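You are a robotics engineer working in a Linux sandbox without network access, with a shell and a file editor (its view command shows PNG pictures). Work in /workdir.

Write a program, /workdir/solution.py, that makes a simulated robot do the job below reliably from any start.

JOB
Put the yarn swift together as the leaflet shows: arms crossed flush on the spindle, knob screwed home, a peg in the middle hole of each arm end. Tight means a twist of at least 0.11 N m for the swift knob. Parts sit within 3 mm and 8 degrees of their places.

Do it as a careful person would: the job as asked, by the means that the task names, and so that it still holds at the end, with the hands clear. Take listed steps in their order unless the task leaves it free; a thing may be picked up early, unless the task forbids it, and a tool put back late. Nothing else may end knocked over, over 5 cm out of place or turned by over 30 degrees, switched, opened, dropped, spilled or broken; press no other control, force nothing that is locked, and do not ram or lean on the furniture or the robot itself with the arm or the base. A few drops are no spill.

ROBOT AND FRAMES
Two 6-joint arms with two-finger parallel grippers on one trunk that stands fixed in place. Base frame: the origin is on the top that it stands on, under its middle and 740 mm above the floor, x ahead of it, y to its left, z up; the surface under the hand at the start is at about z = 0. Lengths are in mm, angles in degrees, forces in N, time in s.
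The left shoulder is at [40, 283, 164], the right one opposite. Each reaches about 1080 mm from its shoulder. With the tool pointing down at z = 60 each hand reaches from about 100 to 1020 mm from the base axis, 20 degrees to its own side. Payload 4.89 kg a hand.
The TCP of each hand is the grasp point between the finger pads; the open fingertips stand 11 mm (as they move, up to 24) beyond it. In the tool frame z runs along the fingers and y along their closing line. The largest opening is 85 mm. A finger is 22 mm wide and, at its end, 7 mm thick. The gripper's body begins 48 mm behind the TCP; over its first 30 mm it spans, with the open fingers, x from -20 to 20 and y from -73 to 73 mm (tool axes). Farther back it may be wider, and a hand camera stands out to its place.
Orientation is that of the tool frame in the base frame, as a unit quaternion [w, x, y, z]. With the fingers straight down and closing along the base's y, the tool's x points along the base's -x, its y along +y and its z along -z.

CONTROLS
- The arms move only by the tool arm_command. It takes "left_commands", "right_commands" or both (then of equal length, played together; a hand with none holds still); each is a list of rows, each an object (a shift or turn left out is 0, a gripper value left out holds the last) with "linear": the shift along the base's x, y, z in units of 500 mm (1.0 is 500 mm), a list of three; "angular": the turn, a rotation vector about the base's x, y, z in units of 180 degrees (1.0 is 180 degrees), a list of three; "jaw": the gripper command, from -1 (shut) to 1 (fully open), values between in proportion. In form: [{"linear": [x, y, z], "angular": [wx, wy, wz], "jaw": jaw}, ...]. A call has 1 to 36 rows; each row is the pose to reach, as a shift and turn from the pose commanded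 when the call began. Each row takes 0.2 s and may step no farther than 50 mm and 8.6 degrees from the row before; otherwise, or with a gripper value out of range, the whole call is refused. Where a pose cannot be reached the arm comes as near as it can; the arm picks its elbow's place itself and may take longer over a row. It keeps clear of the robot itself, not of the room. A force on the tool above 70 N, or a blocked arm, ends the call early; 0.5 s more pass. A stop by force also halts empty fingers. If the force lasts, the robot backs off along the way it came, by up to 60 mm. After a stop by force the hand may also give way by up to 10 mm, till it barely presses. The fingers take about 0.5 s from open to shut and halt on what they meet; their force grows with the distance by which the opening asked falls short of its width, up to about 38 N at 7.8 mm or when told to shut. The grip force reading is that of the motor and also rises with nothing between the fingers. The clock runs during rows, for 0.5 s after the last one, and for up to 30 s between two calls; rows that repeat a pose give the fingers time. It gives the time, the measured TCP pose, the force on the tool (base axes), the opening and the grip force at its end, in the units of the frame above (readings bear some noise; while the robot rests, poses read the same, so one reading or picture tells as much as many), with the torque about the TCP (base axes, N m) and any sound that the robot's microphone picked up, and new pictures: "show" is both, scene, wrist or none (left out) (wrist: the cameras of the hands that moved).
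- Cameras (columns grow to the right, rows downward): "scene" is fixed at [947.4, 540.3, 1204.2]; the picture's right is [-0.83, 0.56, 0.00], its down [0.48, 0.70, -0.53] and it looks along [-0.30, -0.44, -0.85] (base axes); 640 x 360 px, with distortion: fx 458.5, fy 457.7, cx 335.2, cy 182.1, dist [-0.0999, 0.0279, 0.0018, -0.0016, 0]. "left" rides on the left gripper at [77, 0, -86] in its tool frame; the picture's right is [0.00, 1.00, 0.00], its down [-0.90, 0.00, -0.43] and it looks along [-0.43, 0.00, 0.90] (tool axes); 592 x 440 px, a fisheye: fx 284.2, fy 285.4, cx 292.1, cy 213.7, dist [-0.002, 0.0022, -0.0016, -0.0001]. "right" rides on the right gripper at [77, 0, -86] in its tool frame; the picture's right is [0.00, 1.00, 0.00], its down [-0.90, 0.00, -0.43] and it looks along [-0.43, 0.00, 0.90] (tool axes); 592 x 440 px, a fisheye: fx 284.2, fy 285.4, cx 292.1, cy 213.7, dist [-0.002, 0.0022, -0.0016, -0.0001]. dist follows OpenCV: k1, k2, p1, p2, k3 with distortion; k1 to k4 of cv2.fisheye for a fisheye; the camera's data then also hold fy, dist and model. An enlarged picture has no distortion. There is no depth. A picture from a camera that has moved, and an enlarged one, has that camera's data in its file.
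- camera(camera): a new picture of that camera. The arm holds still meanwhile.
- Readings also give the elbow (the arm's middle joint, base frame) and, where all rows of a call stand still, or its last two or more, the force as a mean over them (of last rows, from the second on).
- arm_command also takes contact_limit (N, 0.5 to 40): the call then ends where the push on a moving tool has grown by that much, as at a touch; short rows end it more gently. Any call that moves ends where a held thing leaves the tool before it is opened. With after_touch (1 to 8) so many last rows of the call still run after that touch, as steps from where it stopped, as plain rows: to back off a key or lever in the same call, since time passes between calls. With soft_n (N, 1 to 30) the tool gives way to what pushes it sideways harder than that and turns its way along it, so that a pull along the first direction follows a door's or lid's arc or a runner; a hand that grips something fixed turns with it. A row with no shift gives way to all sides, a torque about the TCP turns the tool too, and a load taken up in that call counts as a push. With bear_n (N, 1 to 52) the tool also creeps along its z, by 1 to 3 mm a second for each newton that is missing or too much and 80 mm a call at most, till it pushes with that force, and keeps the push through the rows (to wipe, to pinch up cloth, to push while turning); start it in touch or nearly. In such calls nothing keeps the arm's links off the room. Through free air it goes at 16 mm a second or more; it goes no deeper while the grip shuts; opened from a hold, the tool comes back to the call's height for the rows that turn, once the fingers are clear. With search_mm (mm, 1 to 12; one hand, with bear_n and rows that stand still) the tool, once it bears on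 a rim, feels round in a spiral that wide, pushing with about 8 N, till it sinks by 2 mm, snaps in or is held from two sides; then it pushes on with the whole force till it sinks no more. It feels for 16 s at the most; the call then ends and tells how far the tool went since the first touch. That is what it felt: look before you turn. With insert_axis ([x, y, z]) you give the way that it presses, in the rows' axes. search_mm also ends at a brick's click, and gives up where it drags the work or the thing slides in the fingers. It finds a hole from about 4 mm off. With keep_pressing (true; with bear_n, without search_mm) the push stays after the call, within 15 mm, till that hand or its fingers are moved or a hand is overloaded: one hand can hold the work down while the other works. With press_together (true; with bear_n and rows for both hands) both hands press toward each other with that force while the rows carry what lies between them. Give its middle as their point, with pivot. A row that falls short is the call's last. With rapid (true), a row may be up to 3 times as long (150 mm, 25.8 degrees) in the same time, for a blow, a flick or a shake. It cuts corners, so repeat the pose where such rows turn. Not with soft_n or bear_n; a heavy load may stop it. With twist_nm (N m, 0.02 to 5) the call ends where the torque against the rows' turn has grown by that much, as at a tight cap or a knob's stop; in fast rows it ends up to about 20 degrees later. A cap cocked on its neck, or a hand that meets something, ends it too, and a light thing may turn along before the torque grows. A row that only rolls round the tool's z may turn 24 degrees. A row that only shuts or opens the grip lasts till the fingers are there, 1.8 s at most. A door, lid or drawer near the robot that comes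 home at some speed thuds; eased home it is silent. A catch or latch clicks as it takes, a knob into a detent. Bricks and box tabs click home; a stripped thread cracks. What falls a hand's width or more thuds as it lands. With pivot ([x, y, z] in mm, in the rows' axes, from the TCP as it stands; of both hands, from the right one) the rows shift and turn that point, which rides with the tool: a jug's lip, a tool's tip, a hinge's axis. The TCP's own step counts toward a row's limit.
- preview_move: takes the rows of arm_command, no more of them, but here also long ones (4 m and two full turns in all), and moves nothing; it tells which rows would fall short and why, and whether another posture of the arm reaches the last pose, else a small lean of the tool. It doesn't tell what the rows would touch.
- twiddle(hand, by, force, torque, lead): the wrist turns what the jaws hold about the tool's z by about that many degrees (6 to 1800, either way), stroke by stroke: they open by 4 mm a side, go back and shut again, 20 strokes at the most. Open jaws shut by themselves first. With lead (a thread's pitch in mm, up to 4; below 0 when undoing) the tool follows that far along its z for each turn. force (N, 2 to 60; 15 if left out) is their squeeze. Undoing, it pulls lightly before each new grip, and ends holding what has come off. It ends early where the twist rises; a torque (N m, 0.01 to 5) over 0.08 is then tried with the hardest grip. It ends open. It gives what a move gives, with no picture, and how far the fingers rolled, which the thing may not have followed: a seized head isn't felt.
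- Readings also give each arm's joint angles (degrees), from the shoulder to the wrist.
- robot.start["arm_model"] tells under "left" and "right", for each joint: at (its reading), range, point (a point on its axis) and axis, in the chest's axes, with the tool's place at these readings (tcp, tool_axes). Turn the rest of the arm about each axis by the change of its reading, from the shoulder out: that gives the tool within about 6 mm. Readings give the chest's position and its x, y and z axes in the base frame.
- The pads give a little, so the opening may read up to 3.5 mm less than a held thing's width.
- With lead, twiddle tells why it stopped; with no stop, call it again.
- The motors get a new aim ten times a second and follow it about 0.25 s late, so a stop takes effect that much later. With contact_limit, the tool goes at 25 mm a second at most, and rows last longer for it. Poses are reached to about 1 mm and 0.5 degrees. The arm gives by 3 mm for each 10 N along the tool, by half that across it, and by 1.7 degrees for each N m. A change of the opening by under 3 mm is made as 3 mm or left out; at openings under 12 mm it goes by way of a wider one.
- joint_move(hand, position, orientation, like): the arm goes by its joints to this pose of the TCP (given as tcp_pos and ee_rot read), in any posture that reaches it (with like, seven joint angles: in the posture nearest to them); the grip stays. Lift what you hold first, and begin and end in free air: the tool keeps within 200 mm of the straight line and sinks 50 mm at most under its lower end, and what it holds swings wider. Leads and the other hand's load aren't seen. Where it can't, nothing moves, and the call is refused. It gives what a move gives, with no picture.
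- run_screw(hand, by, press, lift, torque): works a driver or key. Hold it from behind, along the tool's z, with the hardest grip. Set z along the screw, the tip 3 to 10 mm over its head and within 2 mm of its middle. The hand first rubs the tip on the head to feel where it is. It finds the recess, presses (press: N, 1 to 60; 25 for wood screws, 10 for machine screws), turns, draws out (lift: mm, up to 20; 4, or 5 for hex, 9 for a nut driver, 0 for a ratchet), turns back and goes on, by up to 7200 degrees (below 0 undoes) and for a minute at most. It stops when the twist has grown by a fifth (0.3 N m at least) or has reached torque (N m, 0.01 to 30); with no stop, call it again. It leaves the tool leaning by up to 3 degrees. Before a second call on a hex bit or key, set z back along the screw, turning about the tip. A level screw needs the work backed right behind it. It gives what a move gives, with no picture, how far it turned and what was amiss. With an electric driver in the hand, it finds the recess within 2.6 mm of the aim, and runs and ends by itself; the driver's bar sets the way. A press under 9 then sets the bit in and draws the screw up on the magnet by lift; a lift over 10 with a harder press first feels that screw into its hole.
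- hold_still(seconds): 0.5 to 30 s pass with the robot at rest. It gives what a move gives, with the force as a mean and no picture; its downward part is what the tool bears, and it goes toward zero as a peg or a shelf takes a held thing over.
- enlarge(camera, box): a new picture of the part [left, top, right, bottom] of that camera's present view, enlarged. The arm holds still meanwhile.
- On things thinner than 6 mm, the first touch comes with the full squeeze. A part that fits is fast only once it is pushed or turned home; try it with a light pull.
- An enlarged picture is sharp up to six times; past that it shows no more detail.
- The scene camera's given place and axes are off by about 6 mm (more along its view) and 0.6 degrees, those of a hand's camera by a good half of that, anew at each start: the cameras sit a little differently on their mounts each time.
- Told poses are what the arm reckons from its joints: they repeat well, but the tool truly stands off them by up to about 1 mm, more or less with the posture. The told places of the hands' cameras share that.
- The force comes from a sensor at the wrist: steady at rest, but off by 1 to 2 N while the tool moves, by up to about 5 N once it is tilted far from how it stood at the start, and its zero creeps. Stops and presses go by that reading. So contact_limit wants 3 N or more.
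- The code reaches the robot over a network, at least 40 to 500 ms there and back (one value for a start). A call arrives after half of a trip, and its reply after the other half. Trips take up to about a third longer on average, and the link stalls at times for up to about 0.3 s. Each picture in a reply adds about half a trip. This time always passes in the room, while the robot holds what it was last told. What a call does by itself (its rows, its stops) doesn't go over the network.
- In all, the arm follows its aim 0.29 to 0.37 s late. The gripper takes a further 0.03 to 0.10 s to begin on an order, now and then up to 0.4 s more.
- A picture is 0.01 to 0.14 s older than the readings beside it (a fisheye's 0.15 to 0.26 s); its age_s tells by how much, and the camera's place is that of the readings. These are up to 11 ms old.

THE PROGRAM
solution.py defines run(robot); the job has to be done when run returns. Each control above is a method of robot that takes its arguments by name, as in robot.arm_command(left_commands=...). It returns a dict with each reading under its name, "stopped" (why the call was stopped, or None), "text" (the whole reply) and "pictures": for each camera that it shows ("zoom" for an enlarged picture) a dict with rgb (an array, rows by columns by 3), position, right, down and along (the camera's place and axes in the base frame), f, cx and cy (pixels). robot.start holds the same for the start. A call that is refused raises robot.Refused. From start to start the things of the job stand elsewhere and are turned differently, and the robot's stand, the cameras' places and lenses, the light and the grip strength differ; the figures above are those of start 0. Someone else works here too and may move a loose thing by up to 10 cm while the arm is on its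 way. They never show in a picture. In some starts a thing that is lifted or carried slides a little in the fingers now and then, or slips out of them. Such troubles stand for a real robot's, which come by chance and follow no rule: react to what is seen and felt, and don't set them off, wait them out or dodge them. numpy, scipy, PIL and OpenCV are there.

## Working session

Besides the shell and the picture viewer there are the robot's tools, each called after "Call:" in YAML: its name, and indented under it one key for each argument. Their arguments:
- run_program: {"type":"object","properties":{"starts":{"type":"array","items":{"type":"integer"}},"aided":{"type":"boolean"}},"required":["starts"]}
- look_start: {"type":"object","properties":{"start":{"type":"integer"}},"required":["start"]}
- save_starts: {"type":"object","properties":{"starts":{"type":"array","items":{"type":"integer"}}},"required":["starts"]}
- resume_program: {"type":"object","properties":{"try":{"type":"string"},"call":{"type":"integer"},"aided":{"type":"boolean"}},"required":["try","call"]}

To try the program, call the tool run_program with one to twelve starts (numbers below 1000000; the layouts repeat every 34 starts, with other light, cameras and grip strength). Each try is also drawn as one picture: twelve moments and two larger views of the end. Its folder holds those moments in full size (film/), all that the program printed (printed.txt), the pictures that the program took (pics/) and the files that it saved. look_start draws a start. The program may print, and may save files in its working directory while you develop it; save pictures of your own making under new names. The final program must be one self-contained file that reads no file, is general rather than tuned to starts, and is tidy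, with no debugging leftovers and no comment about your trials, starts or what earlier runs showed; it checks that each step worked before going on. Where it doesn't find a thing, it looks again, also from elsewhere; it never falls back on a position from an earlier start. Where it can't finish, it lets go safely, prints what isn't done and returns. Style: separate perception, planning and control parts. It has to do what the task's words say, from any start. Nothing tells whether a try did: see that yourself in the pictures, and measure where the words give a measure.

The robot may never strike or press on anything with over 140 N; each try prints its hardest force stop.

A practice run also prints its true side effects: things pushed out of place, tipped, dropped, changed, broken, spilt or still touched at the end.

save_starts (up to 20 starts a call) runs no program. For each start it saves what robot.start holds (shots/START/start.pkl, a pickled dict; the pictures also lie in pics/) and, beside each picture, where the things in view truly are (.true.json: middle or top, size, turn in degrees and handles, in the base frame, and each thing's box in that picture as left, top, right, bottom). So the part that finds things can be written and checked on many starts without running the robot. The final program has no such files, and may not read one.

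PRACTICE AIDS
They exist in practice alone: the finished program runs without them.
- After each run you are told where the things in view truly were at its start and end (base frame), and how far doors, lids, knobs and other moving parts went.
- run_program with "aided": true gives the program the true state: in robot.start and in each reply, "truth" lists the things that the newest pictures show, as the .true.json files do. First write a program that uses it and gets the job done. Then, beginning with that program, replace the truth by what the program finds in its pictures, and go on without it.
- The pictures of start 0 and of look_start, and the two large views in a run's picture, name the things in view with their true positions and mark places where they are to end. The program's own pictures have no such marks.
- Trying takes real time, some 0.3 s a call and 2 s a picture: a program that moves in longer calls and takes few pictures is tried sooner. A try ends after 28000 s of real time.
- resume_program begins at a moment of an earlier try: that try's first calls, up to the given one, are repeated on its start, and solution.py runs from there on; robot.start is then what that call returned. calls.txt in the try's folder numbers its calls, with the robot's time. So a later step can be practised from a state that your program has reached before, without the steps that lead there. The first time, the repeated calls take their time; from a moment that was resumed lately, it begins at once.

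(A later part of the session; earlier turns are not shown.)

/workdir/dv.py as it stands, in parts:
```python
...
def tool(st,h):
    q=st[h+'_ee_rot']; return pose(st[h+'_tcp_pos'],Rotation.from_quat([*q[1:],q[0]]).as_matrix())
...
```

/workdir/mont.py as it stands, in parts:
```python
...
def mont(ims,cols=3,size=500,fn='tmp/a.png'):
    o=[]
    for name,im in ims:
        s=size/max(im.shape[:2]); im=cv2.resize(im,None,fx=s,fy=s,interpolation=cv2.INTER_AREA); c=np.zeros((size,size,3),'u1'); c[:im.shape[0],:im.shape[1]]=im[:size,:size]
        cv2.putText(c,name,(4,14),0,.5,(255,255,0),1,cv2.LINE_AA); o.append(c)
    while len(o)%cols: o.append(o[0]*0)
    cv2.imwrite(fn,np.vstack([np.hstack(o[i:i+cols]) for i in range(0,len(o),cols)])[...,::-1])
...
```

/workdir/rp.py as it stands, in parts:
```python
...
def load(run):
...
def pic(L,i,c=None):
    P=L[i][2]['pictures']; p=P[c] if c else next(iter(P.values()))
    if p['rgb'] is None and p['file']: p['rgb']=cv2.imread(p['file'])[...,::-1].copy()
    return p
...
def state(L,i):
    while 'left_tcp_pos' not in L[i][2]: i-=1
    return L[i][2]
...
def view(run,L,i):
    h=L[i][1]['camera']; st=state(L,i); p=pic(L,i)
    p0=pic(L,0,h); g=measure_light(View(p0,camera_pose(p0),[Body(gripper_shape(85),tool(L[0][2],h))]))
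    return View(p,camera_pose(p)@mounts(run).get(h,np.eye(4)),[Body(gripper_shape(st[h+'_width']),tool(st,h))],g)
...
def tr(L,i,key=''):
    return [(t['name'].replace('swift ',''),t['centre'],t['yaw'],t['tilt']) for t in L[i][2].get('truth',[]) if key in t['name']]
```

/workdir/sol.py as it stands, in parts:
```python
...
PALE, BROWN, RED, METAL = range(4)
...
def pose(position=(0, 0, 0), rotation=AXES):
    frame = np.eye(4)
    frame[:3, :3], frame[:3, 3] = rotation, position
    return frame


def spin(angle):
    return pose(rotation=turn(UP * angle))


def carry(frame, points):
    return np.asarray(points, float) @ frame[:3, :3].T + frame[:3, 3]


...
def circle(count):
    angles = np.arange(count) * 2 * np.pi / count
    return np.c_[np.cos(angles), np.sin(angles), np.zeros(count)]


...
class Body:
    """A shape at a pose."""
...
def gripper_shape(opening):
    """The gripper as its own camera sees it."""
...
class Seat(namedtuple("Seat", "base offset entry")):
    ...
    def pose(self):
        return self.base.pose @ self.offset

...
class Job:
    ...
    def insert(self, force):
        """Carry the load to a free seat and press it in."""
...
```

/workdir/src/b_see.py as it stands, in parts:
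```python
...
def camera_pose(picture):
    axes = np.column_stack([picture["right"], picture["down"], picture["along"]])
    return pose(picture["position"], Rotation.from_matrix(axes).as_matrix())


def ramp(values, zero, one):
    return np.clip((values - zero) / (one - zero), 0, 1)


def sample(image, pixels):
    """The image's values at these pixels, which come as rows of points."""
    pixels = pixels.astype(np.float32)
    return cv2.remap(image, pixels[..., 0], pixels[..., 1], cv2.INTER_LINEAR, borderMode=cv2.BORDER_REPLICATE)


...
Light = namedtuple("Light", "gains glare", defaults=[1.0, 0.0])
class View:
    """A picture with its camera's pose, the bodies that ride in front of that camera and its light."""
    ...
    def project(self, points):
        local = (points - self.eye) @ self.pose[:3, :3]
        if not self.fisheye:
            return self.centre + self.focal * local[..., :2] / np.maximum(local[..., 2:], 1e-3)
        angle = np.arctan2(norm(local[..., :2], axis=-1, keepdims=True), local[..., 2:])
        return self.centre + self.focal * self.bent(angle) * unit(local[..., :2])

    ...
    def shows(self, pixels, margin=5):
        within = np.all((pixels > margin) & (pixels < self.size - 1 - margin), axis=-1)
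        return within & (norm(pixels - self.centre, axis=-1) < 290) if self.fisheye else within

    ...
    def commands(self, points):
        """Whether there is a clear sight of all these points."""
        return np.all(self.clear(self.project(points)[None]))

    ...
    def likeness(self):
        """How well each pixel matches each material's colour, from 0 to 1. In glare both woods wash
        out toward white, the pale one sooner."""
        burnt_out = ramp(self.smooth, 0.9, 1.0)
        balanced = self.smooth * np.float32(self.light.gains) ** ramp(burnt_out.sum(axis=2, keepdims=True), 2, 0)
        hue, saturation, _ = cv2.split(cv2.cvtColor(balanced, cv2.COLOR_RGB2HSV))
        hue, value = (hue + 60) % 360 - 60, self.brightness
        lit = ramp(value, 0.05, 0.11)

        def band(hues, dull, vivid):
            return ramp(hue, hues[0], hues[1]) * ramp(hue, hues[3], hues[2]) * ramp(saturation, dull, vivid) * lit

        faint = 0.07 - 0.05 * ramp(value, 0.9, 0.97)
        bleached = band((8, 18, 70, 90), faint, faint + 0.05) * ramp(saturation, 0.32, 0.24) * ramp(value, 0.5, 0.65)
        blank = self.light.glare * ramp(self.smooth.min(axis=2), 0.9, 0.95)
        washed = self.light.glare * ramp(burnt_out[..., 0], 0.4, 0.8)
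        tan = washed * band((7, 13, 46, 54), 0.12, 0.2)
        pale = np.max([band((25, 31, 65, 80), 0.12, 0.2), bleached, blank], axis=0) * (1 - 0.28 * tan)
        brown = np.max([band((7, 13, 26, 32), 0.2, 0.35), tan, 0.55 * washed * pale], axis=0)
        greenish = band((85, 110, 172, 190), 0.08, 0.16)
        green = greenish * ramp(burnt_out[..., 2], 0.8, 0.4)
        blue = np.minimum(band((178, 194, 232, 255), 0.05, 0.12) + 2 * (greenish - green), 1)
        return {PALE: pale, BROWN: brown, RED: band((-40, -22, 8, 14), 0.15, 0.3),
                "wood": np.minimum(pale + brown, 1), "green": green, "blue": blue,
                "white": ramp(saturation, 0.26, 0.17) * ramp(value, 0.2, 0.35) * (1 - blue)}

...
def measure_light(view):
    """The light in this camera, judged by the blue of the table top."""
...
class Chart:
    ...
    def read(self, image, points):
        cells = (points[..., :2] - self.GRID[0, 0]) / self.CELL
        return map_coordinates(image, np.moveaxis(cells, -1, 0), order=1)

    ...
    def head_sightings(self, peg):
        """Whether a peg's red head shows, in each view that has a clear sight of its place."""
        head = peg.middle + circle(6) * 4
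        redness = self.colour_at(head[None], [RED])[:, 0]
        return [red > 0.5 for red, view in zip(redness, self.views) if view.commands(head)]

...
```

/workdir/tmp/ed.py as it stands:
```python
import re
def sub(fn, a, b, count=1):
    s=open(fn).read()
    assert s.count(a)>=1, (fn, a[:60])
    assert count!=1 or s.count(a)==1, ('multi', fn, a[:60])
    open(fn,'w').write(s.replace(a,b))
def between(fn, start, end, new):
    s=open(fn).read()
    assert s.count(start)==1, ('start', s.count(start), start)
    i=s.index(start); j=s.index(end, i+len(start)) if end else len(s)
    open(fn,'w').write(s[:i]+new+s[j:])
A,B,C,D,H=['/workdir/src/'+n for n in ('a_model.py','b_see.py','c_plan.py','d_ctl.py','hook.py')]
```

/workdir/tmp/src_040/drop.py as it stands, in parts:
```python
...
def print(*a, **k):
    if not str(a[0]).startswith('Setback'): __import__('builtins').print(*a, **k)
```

```bash
cd /workdir && sed -n 800,828p runs/043_start2231/trace.txt | cut -c1-130; cat > tmp/f7.py <<'EOF'
import sys,re; sys.path.insert(0,'/workdir')
from rp import *
run='043_start2231'; L=load(run); G=dict(left=1.276,right=1.459)
T=open(f'runs/{run}/trace.txt').read().split('\n')[795:846]
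idx=[int(t[1:].split()[0]) for t in T if t.endswith('camera')]
ims=[]
for i in idx[:8]:
    v=view(run,L,i); h=L[i][1]['camera']; v=View(dict(v.picture,rgb=np.clip(v.picture['rgb']*G[h],0,255).astype('u1')),v.pose,v.riders,Light(v.light.gains,dict(left=.4,right=1)[h]))
    P=np.array([605,-137,128.]); u=v.project(P).astype(int)
    print(i,h,u,[sample(v.likeness[RED],v.project(P+circle(12)*r)[None]).mean().round(2) for r in (4,6,7,8)])
    if v.shows(u,22): ims+=[(str(i),cv2.resize(im[u[1]-20:u[1]+20,u[0]-20:u[0]+20],None,fx=6,fy=6,interpolation=cv2.INTER_NEAREST)) for im in (v.picture['rgb'],(v.warm*255).astype('u1'))]
mont(ims,4,240)
EOF
python3 tmp/f7.py
```

```text
#372 camera
  fit: pale armx7 [540.02 -19.98  41.  ] h30.6 t[ 0. -0.] o0.82 e0.89 n3206
  fit: standx1 [540. -20.   0.] h29.4 t[0. 0.] o0.91 e0.91 n147
  fit: standx8 [542.54 -19.74  -0.02] h28.9 t[0. 0.] o0.89 e0.96 n3333
  survey: stand [543 -20   0]; pale arm [543 -20  41]; dark arm [543 -20  41]; knob [543 -20  52]; peg [426 -87  38]; peg [659  48
> straighten_leaflet 
  leaflet_drift: [ 1.7 -0. ]
> mount peg
> survey 
#373 t781.0 r n12 [330.6, -245.1, 650.3] j6=8.2 F[-0.61, -0.64, 1.15] T[0.12, -0.01, 0.01] w29.2 g0.0 
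#374 t784.1 l n12 [465.3, 234.7, 400.3] j6=7.2 F[0.4, 0.29, -0.27] T[-0.06, 0.03, 0.02] w30.0 g0.0 
#375 camera
#376 t786.7 l n9 [464.4, 49.6, 400.1] j6=28.1 F[0.25, 0.57, 0.06] T[-0.2, 0.02, 0.02] w30.0 g0.0 
#377 camera
  fit: pale armx6 [540.02 -19.98  41.  ] h30.3 t[ 0. -0.] o0.82 e0.91 n3206
  fit: standx1 [540. -20.   0.] h27.4 t[0. 0.] o0.71 e0.93 n217
  fit: standx7 [542.23 -19.69  -0.01] h27.3 t[0. 0.] o0.90 e0.95 n3401
  survey: stand [542 -20   0]; pale arm [542 -20  41]; dark arm [542 -20  41]; knob [542 -20  52]; peg [426 -88  38]; peg [659  48
> survey 
#378 t793.2 l n6 [510.3, 60.6, 370.3] j6=25.3 F[0.14, 0.22, -0.07] T[0.0, -0.04, 0.01] w30.0 g0.0 
#379 camera
#380 t796.0 l n10 [579.8, 260.2, 369.8] j6=2.6 F[0.22, 0.9, 0.09] T[-0.09, 0.04, 0.01] w30.0 g0.0 
#381 camera
  fit: pale armx6 [544.02 -19.98  41.  ] h30.4 t[ 0. -0.] o0.88 e0.94 n3189
  fit: standx1 [544. -20.   0.] h27.8 t[0. 0.] o0.83 e0.95 n164
  fit: standx7 [542.75 -20.07  -0.04] h27.6 t[0. 0.] o0.90 e0.95 n3355
  survey: stand [543 -20   0]; pale arm [543 -20  41]; dark arm [543 -20  41]; knob [543 -20  51]; peg [426 -88  38]; peg [659  48
> survey 
#382 t803.8 l n14 [329.7, 244.7, 649.4] j6=8.4 F[-0.41, 0.41, 0.1] T[-0.09, 0.09, 0.01] w30.0 g0.1 
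370 right [232 243] [np.float32(0.04), np.float32(0.2), np.float32(0.23), np.float32(0.22)]
372 right [358 242] [np.float32(0.0), np.float32(0.05), np.float32(0.13), np.float32(0.19)]
375 left [ 85 234] [np.float32(0.0), np.float32(0.0), np.float32(0.0), np.float32(0.01)]
377 left [173 239] [np.float32(0.04), np.float32(0.15), np.float32(0.17), np.float32(0.19)]
379 left [152 221] [np.float32(0.0), np.float32(0.03), np.float32(0.04), np.float32(0.05)]
381 left [ 47 183] [np.float32(0.0), np.float32(0.01), np.float32(0.04), np.float32(0.11)]
384 right [358 243] [np.float32(0.06), np.float32(0.17), np.float32(0.26), np.float32(0.33)]
386 right [231 241] [np.float32(0.09), np.float32(0.29), np.float32(0.32), np.float32(0.3)]
```

View /workdir/tmp/a.png

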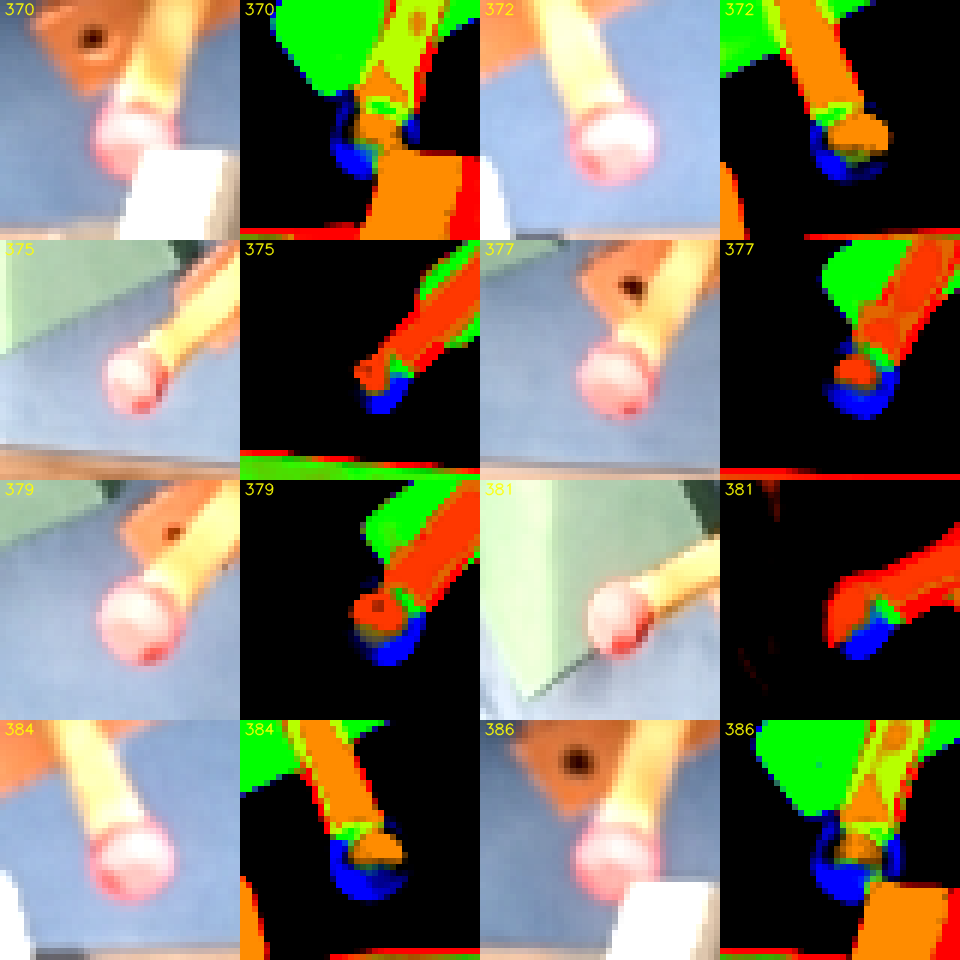

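```bash
cd /workdir/tmp && cat > e_pk.py <<'EOF'
from ed import *
sub(B,'''        washed = self.light.glare * ramp(burnt_out[..., 0], 0.4, 0.8)
''','''        flushed = ramp(burnt_out[..., 0], 0.4, 0.8)
        washed = self.light.glare * flushed
''')
sub(B,'''        greenish = band(''','''        red = np.maximum(band((-40, -22, 8, 14), 0.15, 0.3), flushed * band((-40, -22, 8, 14), 0.04, 0.1))
        greenish = band(''')
sub(B,'''        return {PALE: pale, BROWN: brown, RED: band((-40, -22, 8, 14), 0.15, 0.3),
                "wood": np.minimum(pale + brown, 1), "green": green, "blue": blue,
''','''        return {PALE: pale, BROWN: brown, RED: red, "wood": np.minimum(pale + brown, 1), "green": green, "blue": blue,
''')
sub(B,'''        head = peg.middle + circle(6) * 4
''','''        head = peg.middle + np.vstack([circle(6) * 4, circle(10) * 7])
''')
sub(B,"return [red > 0.5 for red, view","return [red > 0.25 for red, view")
EOF
python3 e_pk.py; cd ..; python3 tmp/f7.py; cat > tmp/f8.py <<'EOF'
"""redness of filled and of empty peg seats in recorded surveys"""
import sys,re; sys.path.insert(0,'/workdir')
from rp import *
from multiprocessing import Pool
def one(run):
    L=load(run); out=[]; known={}
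    G={m[0]:float(m[1]) for m in re.findall(r'(left|right) level \d+ gain (\S+)',open(f'runs/{run}/printed.txt').read())}
    LI={}
    for i,(n,k,r) in enumerate(L):
        if n!='camera': continue
        h=k['camera']
        if state(L,i)[h+'_tcp_pos'][2]<360: continue
        t=tr(L,i); arms=[x for x in t if x[0].endswith('arm') and abs(x[1][2]-41)<1.5]
        if len(arms)<2: continue
        v=view(run,L,i)
        if G:
            br=lambda p:dict(p,rgb=np.clip(p['rgb']*G[h],0,255).astype('u1')); p0=br(pic(L,0,h))
            if h not in LI: LI[h]=measure_light(View(p0,camera_pose(p0),[Body(gripper_shape(85),tool(L[0][2],h))]))
            v=View(br(v.picture),v.pose,v.riders,LI[h])
        for a in arms:
            for s in (-135,135):
                P=carry(pose(a[1])@spin(a[2]),(s,0,87)); head=P+np.vstack([circle(6)*4,circle(10)*7])
                if v.commands(head):
                    full=any(x[0]=='peg' and norm(np.subtract(x[1],P)[:2])<8 for x in t)
                    out.append((full,float(sample(v.likeness[RED],v.project(head)[None]).mean()),run[9:],i))
    return out
with Pool(2) as P: R=sum(P.map(one,[r[5:] for r in glob.glob('runs/038_*')+glob.glob('runs/04[23]_*')]),[])
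F=sorted(r[1:] for r in R if r[0]); E=sorted((r[1:] for r in R if not r[0]),reverse=True)
print(len(F),[f'{a:.2f} {b}#{c}' for a,b,c in F[:24]]); print(len(E),[f'{a:.2f} {b}#{c}' for a,b,c in E[:30]])
EOF
python3 tmp/f8.py
```

```text
370 right [232 243] [np.float32(0.34), np.float32(0.36), np.float32(0.3), np.float32(0.24)]
372 right [358 242] [np.float32(0.01), np.float32(0.17), np.float32(0.3), np.float32(0.37)]
375 left [ 85 234] [np.float32(0.13), np.float32(0.08), np.float32(0.1), np.float32(0.14)]
377 left [173 239] [np.float32(0.32), np.float32(0.34), np.float32(0.34), np.float32(0.33)]
379 left [152 221] [np.float32(0.17), np.float32(0.16), np.float32(0.19), np.float32(0.2)]
381 left [ 47 183] [np.float32(0.0), np.float32(0.01), np.float32(0.05), np.float32(0.12)]
384 right [358 243] [np.float32(0.11), np.float32(0.34), np.float32(0.45), np.float32(0.5)]
386 right [231 241] [np.float32(0.42), np.float32(0.47), np.float32(0.46), np.float32(0.39)]
745 ['0.03 2231#437', '0.04 2231#409', '0.12 2231#441', '0.17 2231#430', '0.26 2231#443', '0.27 2231#402', '0.29 2231#407', '0.29 2231#461', '0.30 2231#413', '0.31 2231#432', '0.38 2231#381', '0.38 2233#336', '0.39 2231#424', '0.39 2231#375', '0.42 2231#379', '0.43 2231#372', '0.45 2215#368', '0.45 2231#459', '0.48 2233#338', '0.51 2231#434', '0.52 2231#437', '0.54 2217#382', '0.55 2231#457', '0.56 2231#416']
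1145 ['0.10 2134#121', '0.08 2134#293', '0.07 2240#237', '0.06 2134#355', '0.05 2233#307', '0.05 124#123', '0.05 2236#267', '0.05 2236#143', '0.04 2134#262', '0.04 2236#303', '0.04 2233#278', '0.04 2210#260', '0.04 2134#96', '0.04 2233#99', '0.04 2210#227', '0.04 2210#104', '0.04 2134#266', '0.04 2236#95', '0.04 2134#146', '0.04 2004#128', '0.03 3007#377', '0.03 2217#259', '0.03 2236#301', '0.03 3007#193', '0.03 2233#222', '0.03 2240#237', '0.03 2240#295', '0.03 2004#259', '0.03 2210#221', '0.03 2004#289']
```

```bash
cd /workdir && grep -n "def head_sightings" -A32 src/b_see.py && cat build.py
```

```text
538:    def head_sightings(self, peg):
539-        """Whether a peg's red head shows, in each view that has a clear sight of its place."""
540-        head = peg.middle + np.vstack([circle(6) * 4, circle(10) * 7])
541-        redness = self.colour_at(head[None], [RED])[:, 0]
542-        return [red > 0.25 for red, view in zip(redness, self.views) if view.commands(head)]
543-
544-    def red_spots(self):
545-        """The middles of red things, found where the views agree, the plainest first."""
546-        masks = [binary_fill_holes(view.likeness[RED] > 0.5) * view.unhidden for view in self.views]
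547-        depths = [cv2.distanceTransform(mask.astype(np.uint8), cv2.DIST_L2, 5) for mask in masks]
548-        spots = []
549-        for view, depth in zip(self.views, depths):
550-            depth = cv2.GaussianBlur(depth, (0, 0), 1)
551-            peaks = np.argwhere((depth == cv2.dilate(depth, np.ones((7, 7)))) & (depth > 1.2))[:, ::-1]
552-            for ray in view.rays(peaks):
553-                points = view.eye + np.outer((np.arange(4, 140, 2.0) - view.eye[2]) / min(ray[2], -1e-3), ray)
554-                radii = [sample(image, other.project(points)[None])[0] / other.focal[0]
555-                         * norm(points - other.eye, axis=1) for other, image in zip(self.views, depths)]
556-                merit_along = np.sqrt(np.prod(radii, axis=0)) * (self.edge_distance(points) > 0)
557-                if merit_along.max() > 4.5:
558-                    spots.append((merit_along.max(), points[merit_along > 0.9 * merit_along.max()].mean(axis=0)))
559-        return [point for _, point in sorted(spots, key=lambda spot: -spot[0])]
560-
561-    def red_part(self, spot):
562-        """The knob or the peg whose red head is at this spot, if it is either."""
563-        ring = np.array([circle(16) * 12.5 @ turn(swing(UP, view.eye - spot)).T + spot for view in self.views])
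564-        if np.diagonal(self.colour_at(ring, [RED])).min() > 0.62:
565-            return Body(KNOB, pose(spot - KNOB.middle))
566-        axes = np.vstack([[UP]] + [circle(48) * np.cos(rise) + UP * np.sin(rise)
567-                                   for rise in np.radians([0, -12, 12, 25, 40, 55, 70, 82])])
568-        axes = axes[spot[2] - 90 * axes[:, 2] > -8]
569-        shafts = spot - axes[:, None] * np.arange(14, 78, 6.0)[:, None]
570-        score = self.colour_at(shafts, [PALE, RED]).mean(axis=0) + 0.15 * (axes[:, 2] == 1)
import sys,glob
src=''.join(open(f).read() for f in sorted(glob.glob('/workdir/src/[a-d]_*.py')))
open('/workdir/sol.py','w').write(src)
if len(sys.argv)>1:
    extra='' if sys.argv[1]=='final' else ''.join(open(f'/workdir/src/{n}.py').read() for n in sys.argv[1].split('+'))
    if len(sys.argv)>2: extra=extra.replace('_LIMIT = 99999','_LIMIT = '+sys.argv[2])
    open('/workdir/solution.py','w').write(src+extra+''.join('\n'+a+'\n' for a in sys.argv[3:]))
```

```bash
cd /workdir && grep -n "head_sightings" -B6 -A10 src/[c-d]_*.py | head -120; wc -l src/[a-d]_*.py
```

```text
src/d_ctl.py-255-        self.locate_swift()
src/d_ctl.py-256-        settled = [body.shape for body in self.placed + [hand.load] if body]
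src/d_ctl.py-257-        arms = [arm for arm in (self.chart.arm(shape) for shape in ARMS if shape not in settled) if arm]
src/d_ctl.py-258-        arms = [arm for arm in arms
src/d_ctl.py-259-                if fit([arm], views, self.swift, (15, 15, 12, 0.1, 4, 5), 14, arm.pose[:3, :3]).outline > 0.3]
src/d_ctl.py-260-        pegs = [Body(PEG, seat.pose) for _, seat in free_seats(PEG, self.stand, self.placed)]
src/d_ctl.py:261:        pegs = [peg for peg in pegs if min(self.chart.head_sightings(peg), default=False)]
src/d_ctl.py-262-        self.loose = arms + pegs + self.chart.red_parts(self.swift + pegs + [self.leaflet] * bool(self.leaflet))
src/d_ctl.py-263-        self.loose += [body for body in unseen if all(norm(body.middle - other.middle) > 25 for other in self.loose)]
src/d_ctl.py-264-        self.last_seen.update({body.shape: body.position for body in self.loose})
src/d_ctl.py-265-
src/d_ctl.py-266-    def calibrate(self, hand):
src/d_ctl.py-267-        """Find how this hand's camera sits, by looking at the stand from several sides."""
src/d_ctl.py-268-        for attempt in range(4):
src/d_ctl.py-269-            hand.mount = np.eye(4)
src/d_ctl.py-270-            try:
src/d_ctl.py-271-                self.survey(hand, LOOKOUTS[attempt % 2])
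--
src/d_ctl.py-614-            hand.move(backed(hand.pose, HOVER), opening=45)
src/d_ctl.py-615-            self.survey(hand, LOOKOUTS[0])
src/d_ctl.py-616-
src/d_ctl.py-617-    def review(self):
src/d_ctl.py-618-        """Look the table over. A peg that is not seen in its hole has to be seen to again."""
src/d_ctl.py-619-        self.survey(self.hand, LOOKOUTS[0])
src/d_ctl.py:620:        self.placed = [part for part in self.placed if part.shape is not PEG or all(self.chart.head_sightings(part))]
src/d_ctl.py-621-        self.straighten_leaflet()
src/d_ctl.py-622-        askew = wrapped(heading(self.placed[0].pose) - heading(self.stand.pose), 90)
src/d_ctl.py-623-        if len(self.placed) == len(ORDER) and abs(askew) > CROSS_PLAY:
src/d_ctl.py-624-            self.turn_cross((-askew, 90 * np.sign(askew) - askew))
src/d_ctl.py-625-
src/d_ctl.py-626-    # ---- the job -------------------------------------------------------------------
src/d_ctl.py-627-
src/d_ctl.py-628-    def attempt(self, step, *arguments):
src/d_ctl.py-629-        """Run a step and give its result; after a setback, get the hand free and give None."""
src/d_ctl.py-630-        remedies = [partial(self.free_hand, way) for way in [self.put_down] * 3 + [self.lower_load]]
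   387 src/a_model.py
   590 src/b_see.py
   556 src/c_plan.py
   662 src/d_ctl.py
  2195 total
```

```bash
cd /workdir && sed -i 's/return \[red > 0.25 for red, view in zip(redness, self.views)/return [red > 0.2 for red, view in zip(redness, self.views)/' src/b_see.py && python3 build.py final && python3 lint.py; awk 'length>120' solution.py | wc -l; grep -n -i -E "truth|open\(|pickle|debug|trace|TODO|imwrite|start [0-9]|trial" solution.py; python3 -c "import solution; print('ok')"; wc solution.py; cp solution.py tmp/solution_044.py; rm -rf tmp/src_044; cp -r src tmp/src_044
```

```text
unused def run
unused local edges eye
2196 lines; over 120: 0
0
ok
  2195  13319 109356 solution.py
```

Call:
run_program:
  starts: [3012,3013,3014,3015,3016,3017,3018,3019,3020,3021,3022,3023]

```text
start 3012: the program ran to its end; ended at 813 s after 392 calls; force stops 0; side effects: none; picture: runs/044_start3012/film.png
truly, at the start (base frame, mm): swift stand middle [491.0, -43.0, 31.0], turned -121.0 degrees; pale arm middle [494.0, -302.0, 27.0], turned -174.0 degrees; dark arm middle [501.0, -372.0, 27.0], turned -174.0 degrees; swift peg middle [417.0, 222.0, 55.0], turned 79.0 degrees; swift peg middle [433.0, 301.0, 55.0], turned 79.0 degrees; swift peg middle [490.0, 207.0, 55.0], turned 79.0 degrees; swift peg middle [506.0, 286.0, 55.0], turned 79.0 degrees; swift knob middle [609.0, 279.0, 30.0], turned 150.0 degrees; swift peg board middle [498.0, 247.0, 9.0], turned 79.0 degrees; swift arm board middle [497.0, -337.0, 9.0], turned 96.0 degrees; swift leaflet middle [198.0, 45.0, 133.0], turned 82.0 degrees
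truly, at the end (base frame, mm): swift stand middle [491.0, -41.0, 31.0], turned -122.0 degrees; pale arm middle [491.0, -41.0, 41.0], turned 149.0 degrees; dark arm middle [490.0, -41.0, 41.0], turned -121.0 degrees; swift peg middle [560.0, 74.0, 87.0], turned 68.0 degrees; swift peg middle [605.0, -111.0, 87.0], turned 97.0 degrees; swift peg middle [421.0, -155.0, 87.0], turned 130.0 degrees; swift peg middle [377.0, 28.0, 87.0], turned 137.0 degrees; swift knob middle [491.0, -41.0, 63.0], turned -43.0 degrees
Setback: the dark arm slipped out of the fingers
Setback: the peg slipped out of the fingers
The swift is put together.

start 3013: the program ran to its end; ended at 812 s after 401 calls; force stops 0; side effects: none; picture: runs/044_start3013/film.png
truly, at the start (base frame, mm): swift stand middle [549.0, -17.0, 31.0], turned 117.0 degrees; pale arm middle [481.0, -269.0, 27.0], turned 20.0 degrees; dark arm middle [507.0, -358.0, 27.0], turned -161.0 degrees; swift peg middle [431.0, 202.0, 55.0], turned 87.0 degrees; swift peg middle [436.0, 282.0, 55.0], turned 87.0 degrees; swift peg middle [506.0, 198.0, 55.0], turned 87.0 degrees; swift peg middle [511.0, 277.0, 55.0], turned 87.0 degrees; swift knob middle [577.0, 206.0, 30.0], turned 114.0 degrees; swift peg board middle [509.0, 237.0, 9.0], turned 87.0 degrees; swift arm board middle [496.0, -325.0, 9.0], turned 109.0 degrees; swift leaflet middle [207.0, 65.0, 133.0], turned 82.0 degrees
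truly, at the end (base frame, mm): swift stand middle [549.0, -18.0, 31.0], turned 117.0 degrees; pale arm middle [549.0, -18.0, 41.0], turned 26.0 degrees; dark arm middle [549.0, -18.0, 41.0], turned 115.0 degrees; swift peg middle [670.0, 41.0, 87.0], turned 43.0 degrees; swift peg middle [607.0, -139.0, 87.0], turned 72.0 degrees; swift peg middle [429.0, -76.0, 87.0], turned 42.0 degrees; swift peg middle [492.0, 103.0, 87.0], turned 112.0 degrees; swift knob middle [549.0, -18.0, 63.0], turned -169.0 degrees
Setback: the pale arm slipped out of the fingers
The swift is put together.

start 3014: the program ran to its end; ended at 998 s after 424 calls; force stops 0; side effects: none; picture: runs/044_start3014/film.png
truly, at the start (base frame, mm): swift stand middle [514.0, -48.0, 31.0], turned -70.0 degrees; pale arm middle [500.0, -339.0, 27.0], turned 164.0 degrees; dark arm middle [481.0, -407.0, 27.0], turned 164.0 degrees; swift peg middle [457.0, 202.0, 55.0], turned 91.0 degrees; swift peg middle [455.0, 282.0, 55.0], turned 91.0 degrees; swift peg middle [532.0, 204.0, 55.0], turned 91.0 degrees; swift peg middle [530.0, 284.0, 55.0], turned 91.0 degrees; swift knob middle [645.0, 233.0, 30.0], turned 64.0 degrees; swift peg board middle [531.0, 244.0, 9.0], turned 91.0 degrees; swift arm board middle [491.0, -373.0, 9.0], turned 74.0 degrees; swift leaflet middle [208.0, 74.0, 133.0], turned 101.0 degrees
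truly, at the end (base frame, mm): swift stand middle [515.0, -49.0, 31.0], turned -70.0 degrees; pale arm middle [515.0, -49.0, 41.0], turned -161.0 degrees; dark arm middle [515.0, -49.0, 41.0], turned 109.0 degrees; swift peg middle [389.0, -94.0, 87.0], turned 151.0 degrees; swift peg middle [471.0, 77.0, 87.0], turned 71.0 degrees; swift peg middle [559.0, -176.0, 87.0], turned 70.0 degrees; swift peg middle [642.0, -5.0, 87.0], turned 151.0 degrees; swift knob middle [515.0, -49.0, 63.0], turned -153.0 degrees
Setback: the pale arm slipped out of the fingers
The swift is put together.

start 3015: the program ran to its end; ended at 676 s after 339 calls; force stops 0; side effects: none; picture: runs/044_start3015/film.png
truly, at the start (base frame, mm): swift stand middle [496.0, -16.0, 31.0], turned 3.0 degrees; pale arm middle [480.0, -237.0, 27.0], turned -5.0 degrees; dark arm middle [457.0, -353.0, 27.0], turned -169.0 degrees; swift peg middle [390.0, 229.0, 55.0], turned 87.0 degrees; swift peg middle [394.0, 309.0, 55.0], turned 87.0 degrees; swift peg middle [465.0, 226.0, 55.0], turned 87.0 degrees; swift peg middle [468.0, 306.0, 55.0], turned 87.0 degrees; swift knob middle [669.0, 371.0, 12.0], turned -65.0 degrees; swift peg board middle [467.0, 266.0, 9.0], turned 87.0 degrees; swift arm board middle [450.0, -319.0, 9.0], turned 101.0 degrees; swift leaflet middle [183.0, 39.0, 133.0], turned 93.0 degrees
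truly, at the end (base frame, mm): swift stand middle [496.0, -15.0, 31.0], turned 3.0 degrees; pale arm middle [496.0, -16.0, 41.0], turned 5.0 degrees; dark arm middle [496.0, -15.0, 41.0], turned -85.0 degrees; swift peg middle [629.0, -4.0, 87.0], turned 22.0 degrees; swift peg middle [485.0, 118.0, 87.0], turned 92.0 degrees; swift peg middle [507.0, -149.0, 87.0], turned 102.0 degrees; swift peg middle [362.0, -26.0, 87.0], turned 2.0 degrees; swift knob middle [496.0, -15.0, 63.0], turned 37.0 degrees
The swift is put together.

start 3016: the program ran to its end; ended at 769 s after 376 calls; force stops 0; side effects: none; picture: runs/044_start3016/film.png
truly, at the start (base frame, mm): swift stand middle [540.0, 3.0, 31.0], turned 119.0 degrees; pale arm middle [489.0, -257.0, 27.0], turned -174.0 degrees; dark arm middle [497.0, -327.0, 27.0], turned -174.0 degrees; swift peg middle [443.0, 260.0, 55.0], turned 113.0 degrees; swift peg middle [411.0, 333.0, 55.0], turned 113.0 degrees; swift peg middle [512.0, 290.0, 55.0], turned 113.0 degrees; swift peg middle [480.0, 363.0, 55.0], turned 113.0 degrees; swift knob middle [576.0, 423.0, 30.0], turned 80.0 degrees; swift peg board middle [496.0, 326.0, 9.0], turned 113.0 degrees; swift arm board middle [493.0, -292.0, 9.0], turned 96.0 degrees; swift leaflet middle [175.0, 37.0, 133.0], turned 94.0 degrees
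truly, at the end (base frame, mm): swift stand middle [499.0, 40.0, 31.0], turned 120.0 degrees; pale arm middle [499.0, 40.0, 41.0], turned -151.0 degrees; dark arm middle [499.0, 40.0, 41.0], turned 119.0 degrees; swift peg middle [563.0, -78.0, 87.0], turned 102.0 degrees; swift peg middle [616.0, 105.0, 87.0], turned 173.0 degrees; swift peg middle [383.0, -26.0, 87.0], turned 173.0 degrees; swift peg middle [434.0, 157.0, 87.0], turned 82.0 degrees; swift knob middle [499.0, 40.0, 63.0], turned -139.0 degrees
The swift is put together.

start 3017: the program ran to its end; ended at 697 s after 360 calls; force stops 0; side effects: none; picture: runs/044_start3017/film.png
truly, at the start (base frame, mm): swift stand middle [466.0, -62.0, 31.0], turned -1.0 degrees; pale arm middle [476.0, -316.0, 27.0], turned 172.0 degrees; dark arm middle [485.0, -386.0, 27.0], turned 172.0 degrees; swift peg middle [456.0, 217.0, 55.0], turned 91.0 degrees; swift peg middle [454.0, 297.0, 55.0], turned 91.0 degrees; swift peg middle [531.0, 219.0, 55.0], turned 91.0 degrees; swift peg middle [530.0, 299.0, 55.0], turned 91.0 degrees; swift knob middle [594.0, 229.0, 30.0], turned 135.0 degrees; swift peg board middle [530.0, 259.0, 9.0], turned 91.0 degrees; swift arm board middle [490.0, -352.0, 9.0], turned 82.0 degrees
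truly, at the end (base frame, mm): swift stand middle [467.0, -61.0, 31.0], turned -1.0 degrees; pale arm middle [466.0, -61.0, 41.0], turned 164.0 degrees; dark arm middle [466.0, -61.0, 41.0], turned -106.0 degrees; swift peg middle [430.0, -190.0, 87.0], turned 94.0 degrees; swift peg middle [503.0, 68.0, 87.0], turned 74.0 degrees; swift peg middle [339.0, -24.0, 87.0], turned 4.0 degrees; swift peg middle [594.0, -97.0, 87.0], turned 25.0 degrees; swift knob middle [467.0, -61.0, 63.0], turned 24.0 degrees
Setback: the arms cannot be turned
The swift is put together.

start 3018: the program ran to its end; ended at 847 s after 420 calls; force stops 0; side effects: none; picture: runs/044_start3018/film.png
truly, at the start (base frame, mm): swift stand middle [465.0, 18.0, 31.0], turned 176.0 degrees; pale arm middle [490.0, -236.0, 27.0], turned 177.0 degrees; dark arm middle [526.0, -304.0, 27.0], turned 2.0 degrees; swift peg middle [414.0, 286.0, 55.0], turned 97.0 degrees; swift peg middle [404.0, 366.0, 55.0], turned 97.0 degrees; swift peg middle [488.0, 296.0, 55.0], turned 97.0 degrees; swift peg middle [478.0, 375.0, 55.0], turned 97.0 degrees; swift knob middle [642.0, 396.0, 12.0], turned -77.0 degrees; swift peg board middle [483.0, 336.0, 9.0], turned 97.0 degrees; swift arm board middle [488.0, -271.0, 9.0], turned 87.0 degrees; swift leaflet middle [190.0, -7.0, 133.0], turned 91.0 degrees
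truly, at the end (base frame, mm): swift stand middle [462.0, 20.0, 31.0], turned 175.0 degrees; pale arm middle [462.0, 20.0, 41.0], turned 177.0 degrees; dark arm middle [462.0, 19.0, 41.0], turned 86.0 degrees; swift peg middle [453.0, -114.0, 87.0], turned 95.0 degrees; swift peg middle [596.0, 12.0, 87.0], turned -6.0 degrees; swift peg middle [329.0, 27.0, 87.0], turned 4.0 degrees; swift peg middle [471.0, 153.0, 87.0], turned 84.0 degrees; swift knob middle [462.0, 20.0, 63.0], turned 129.0 degrees
Setback: the pale arm slipped out of the fingers
The swift is put together.

start 3019: the program ran to its end; ended at 758 s after 348 calls; force stops 0; side effects: none; picture: runs/044_start3019/film.png
truly, at the start (base frame, mm): swift stand middle [473.0, -66.0, 31.0], turned 21.0 degrees; pale arm middle [492.0, -363.0, 27.0], turned 175.0 degrees; dark arm middle [463.0, -435.0, 27.0], turned -180.0 degrees; swift peg middle [435.0, 145.0, 55.0], turned 101.0 degrees; swift peg middle [420.0, 223.0, 55.0], turned 101.0 degrees; swift peg middle [509.0, 158.0, 55.0], turned 101.0 degrees; swift peg middle [494.0, 237.0, 55.0], turned 101.0 degrees; swift knob middle [607.0, 225.0, 30.0], turned 78.0 degrees; swift peg board middle [501.0, 198.0, 9.0], turned 101.0 degrees; swift arm board middle [489.0, -398.0, 9.0], turned 85.0 degrees; swift leaflet middle [199.0, -94.0, 133.0], turned 88.0 degrees
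truly, at the end (base frame, mm): swift stand middle [471.0, -64.0, 31.0], turned 21.0 degrees; pale arm middle [471.0, -64.0, 41.0], turned -143.0 degrees; dark arm middle [471.0, -64.0, 41.0], turned 127.0 degrees; swift peg middle [551.0, -171.0, 87.0], turned 147.0 degrees; swift peg middle [579.0, 16.0, 87.0], turned 67.0 degrees; swift peg middle [364.0, -143.0, 87.0], turned 68.0 degrees; swift peg middle [391.0, 43.0, 87.0], turned 138.0 degrees; swift knob middle [471.0, -64.0, 63.0], turned -121.0 degrees
Setback: the arms cannot be turned
The swift is put together.

start 3020: the program ran to its end; ended at 706 s after 363 calls; force stops 0; side effects: none; picture: runs/044_start3020/film.png
truly, at the start (base frame, mm): swift stand middle [483.0, -15.0, 31.0], turned -119.0 degrees; pale arm middle [490.0, -242.0, 27.0], turned -172.0 degrees; dark arm middle [500.0, -312.0, 27.0], turned -172.0 degrees; swift peg middle [448.0, 295.0, 55.0], turned 94.0 degrees; swift peg middle [442.0, 375.0, 55.0], turned 94.0 degrees; swift peg middle [523.0, 300.0, 55.0], turned 94.0 degrees; swift peg middle [517.0, 380.0, 55.0], turned 94.0 degrees; swift knob middle [598.0, 367.0, 30.0], turned 173.0 degrees; swift peg board middle [520.0, 340.0, 9.0], turned 94.0 degrees; swift arm board middle [495.0, -277.0, 9.0], turned 98.0 degrees; swift leaflet middle [179.0, -4.0, 133.0], turned 90.0 degrees
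truly, at the end (base frame, mm): swift stand middle [421.0, 24.0, 31.0], turned -116.0 degrees; pale arm middle [421.0, 24.0, 41.0], turned -130.0 degrees; dark arm middle [421.0, 24.0, 41.0], turned 140.0 degrees; swift peg middle [336.0, -78.0, 87.0], turned 55.0 degrees; swift peg middle [318.0, 110.0, 87.0], turned 125.0 degrees; swift peg middle [524.0, -62.0, 87.0], turned 145.0 degrees; swift peg middle [508.0, 127.0, 87.0], turned 44.0 degrees; swift knob middle [421.0, 24.0, 63.0], turned -81.0 degrees
Setback: the arms cannot be turned
The swift is put together.

start 3021: the program ran to its end; ended at 788 s after 337 calls; force stops 0; side effects: none; picture: runs/044_start3021/film.png
truly, at the start (base frame, mm): swift stand middle [558.0, 6.0, 31.0], turned -100.0 degrees; pale arm middle [505.0, -322.0, 27.0], turned 174.0 degrees; dark arm middle [498.0, -392.0, 27.0], turned 174.0 degrees; swift peg middle [425.0, 197.0, 55.0], turned 99.0 degrees; swift peg middle [413.0, 276.0, 55.0], turned 99.0 degrees; swift peg middle [499.0, 208.0, 55.0], turned 99.0 degrees; swift peg middle [487.0, 287.0, 55.0], turned 99.0 degrees; swift knob middle [615.0, 340.0, 14.0], turned 83.0 degrees; swift peg board middle [493.0, 248.0, 9.0], turned 99.0 degrees; swift arm board middle [501.0, -357.0, 9.0], turned 84.0 degrees
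truly, at the end (base frame, mm): swift stand middle [557.0, 8.0, 31.0], turned -100.0 degrees; pale arm middle [557.0, 8.0, 41.0], turned 170.0 degrees; dark arm middle [557.0, 8.0, 41.0], turned -100.0 degrees; swift peg middle [688.0, -16.0, 87.0], turned 19.0 degrees; swift peg middle [580.0, 140.0, 87.0], turned 89.0 degrees; swift peg middle [533.0, -124.0, 87.0], turned 99.0 degrees; swift peg middle [425.0, 32.0, 87.0], turned 0.0 degrees; swift knob middle [557.0, 8.0, 63.0], turned 162.0 degrees
The swift is put together.

start 3022: the program ran to its end; ended at 836 s after 380 calls; force stops 0; side effects: none; picture: runs/044_start3022/film.png
truly, at the start (base frame, mm): swift stand middle [496.0, 34.0, 31.0], turned -70.0 degrees; pale arm middle [500.0, -234.0, 25.0], turned -20.0 degrees; dark arm middle [494.0, -383.0, 27.0], turned -26.0 degrees; swift peg middle [437.0, 275.0, 55.0], turned 80.0 degrees; swift peg middle [451.0, 354.0, 55.0], turned 80.0 degrees; swift peg middle [511.0, 262.0, 55.0], turned 80.0 degrees; swift peg middle [525.0, 340.0, 55.0], turned 80.0 degrees; swift knob middle [627.0, 341.0, 30.0], turned -141.0 degrees; swift peg board middle [518.0, 301.0, 9.0], turned 80.0 degrees; swift arm board middle [495.0, -317.0, 9.0], turned 81.0 degrees; swift leaflet middle [223.0, 137.0, 133.0], turned 94.0 degrees
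truly, at the end (base frame, mm): swift stand middle [498.0, 35.0, 31.0], turned -70.0 degrees; pale arm middle [498.0, 35.0, 41.0], turned 20.0 degrees; dark arm middle [497.0, 35.0, 41.0], turned -70.0 degrees; swift peg middle [372.0, -11.0, 87.0], turned 10.0 degrees; swift peg middle [451.0, 160.0, 87.0], turned 50.0 degrees; swift peg middle [543.0, -91.0, 87.0], turned 100.0 degrees; swift peg middle [623.0, 80.0, 87.0], turned -21.0 degrees; swift knob middle [498.0, 35.0, 63.0], turned -10.0 degrees
The swift is put together.

start 3023: the program ran to its end; ended at 871 s after 404 calls; force stops 0; side effects: none; picture: runs/044_start3023/film.png
truly, at the start (base frame, mm): swift stand middle [470.0, -29.0, 31.0], turned 154.0 degrees; pale arm middle [519.0, -254.0, 27.0], turned 179.0 degrees; dark arm middle [518.0, -324.0, 27.0], turned 179.0 degrees; swift peg middle [436.0, 214.0, 55.0], turned 92.0 degrees; swift peg middle [433.0, 294.0, 55.0], turned 92.0 degrees; swift peg middle [511.0, 216.0, 55.0], turned 92.0 degrees; swift peg middle [508.0, 296.0, 55.0], turned 92.0 degrees; swift knob middle [626.0, 188.0, 30.0], turned -98.0 degrees; swift arm board middle [518.0, -289.0, 9.0], turned 89.0 degrees; swift peg board middle [509.0, 256.0, 9.0], turned 92.0 degrees
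truly, at the end (base frame, mm): swift stand middle [468.0, -27.0, 31.0], turned 152.0 degrees; pale arm middle [468.0, -27.0, 41.0], turned 153.0 degrees; dark arm middle [468.0, -27.0, 41.0], turned -118.0 degrees; swift peg middle [405.0, -145.0, 87.0], turned 83.0 degrees; swift peg middle [350.0, 34.0, 87.0], turned 154.0 degrees; swift peg middle [588.0, -89.0, 87.0], turned -6.0 degrees; swift peg middle [531.0, 91.0, 87.0], turned 180.0 degrees; swift knob middle [468.0, -27.0, 63.0], turned -5.0 degrees
Setback: the peg slipped out of the fingers
Setback: the peg slipped out of the fingers
The swift is put together.
```

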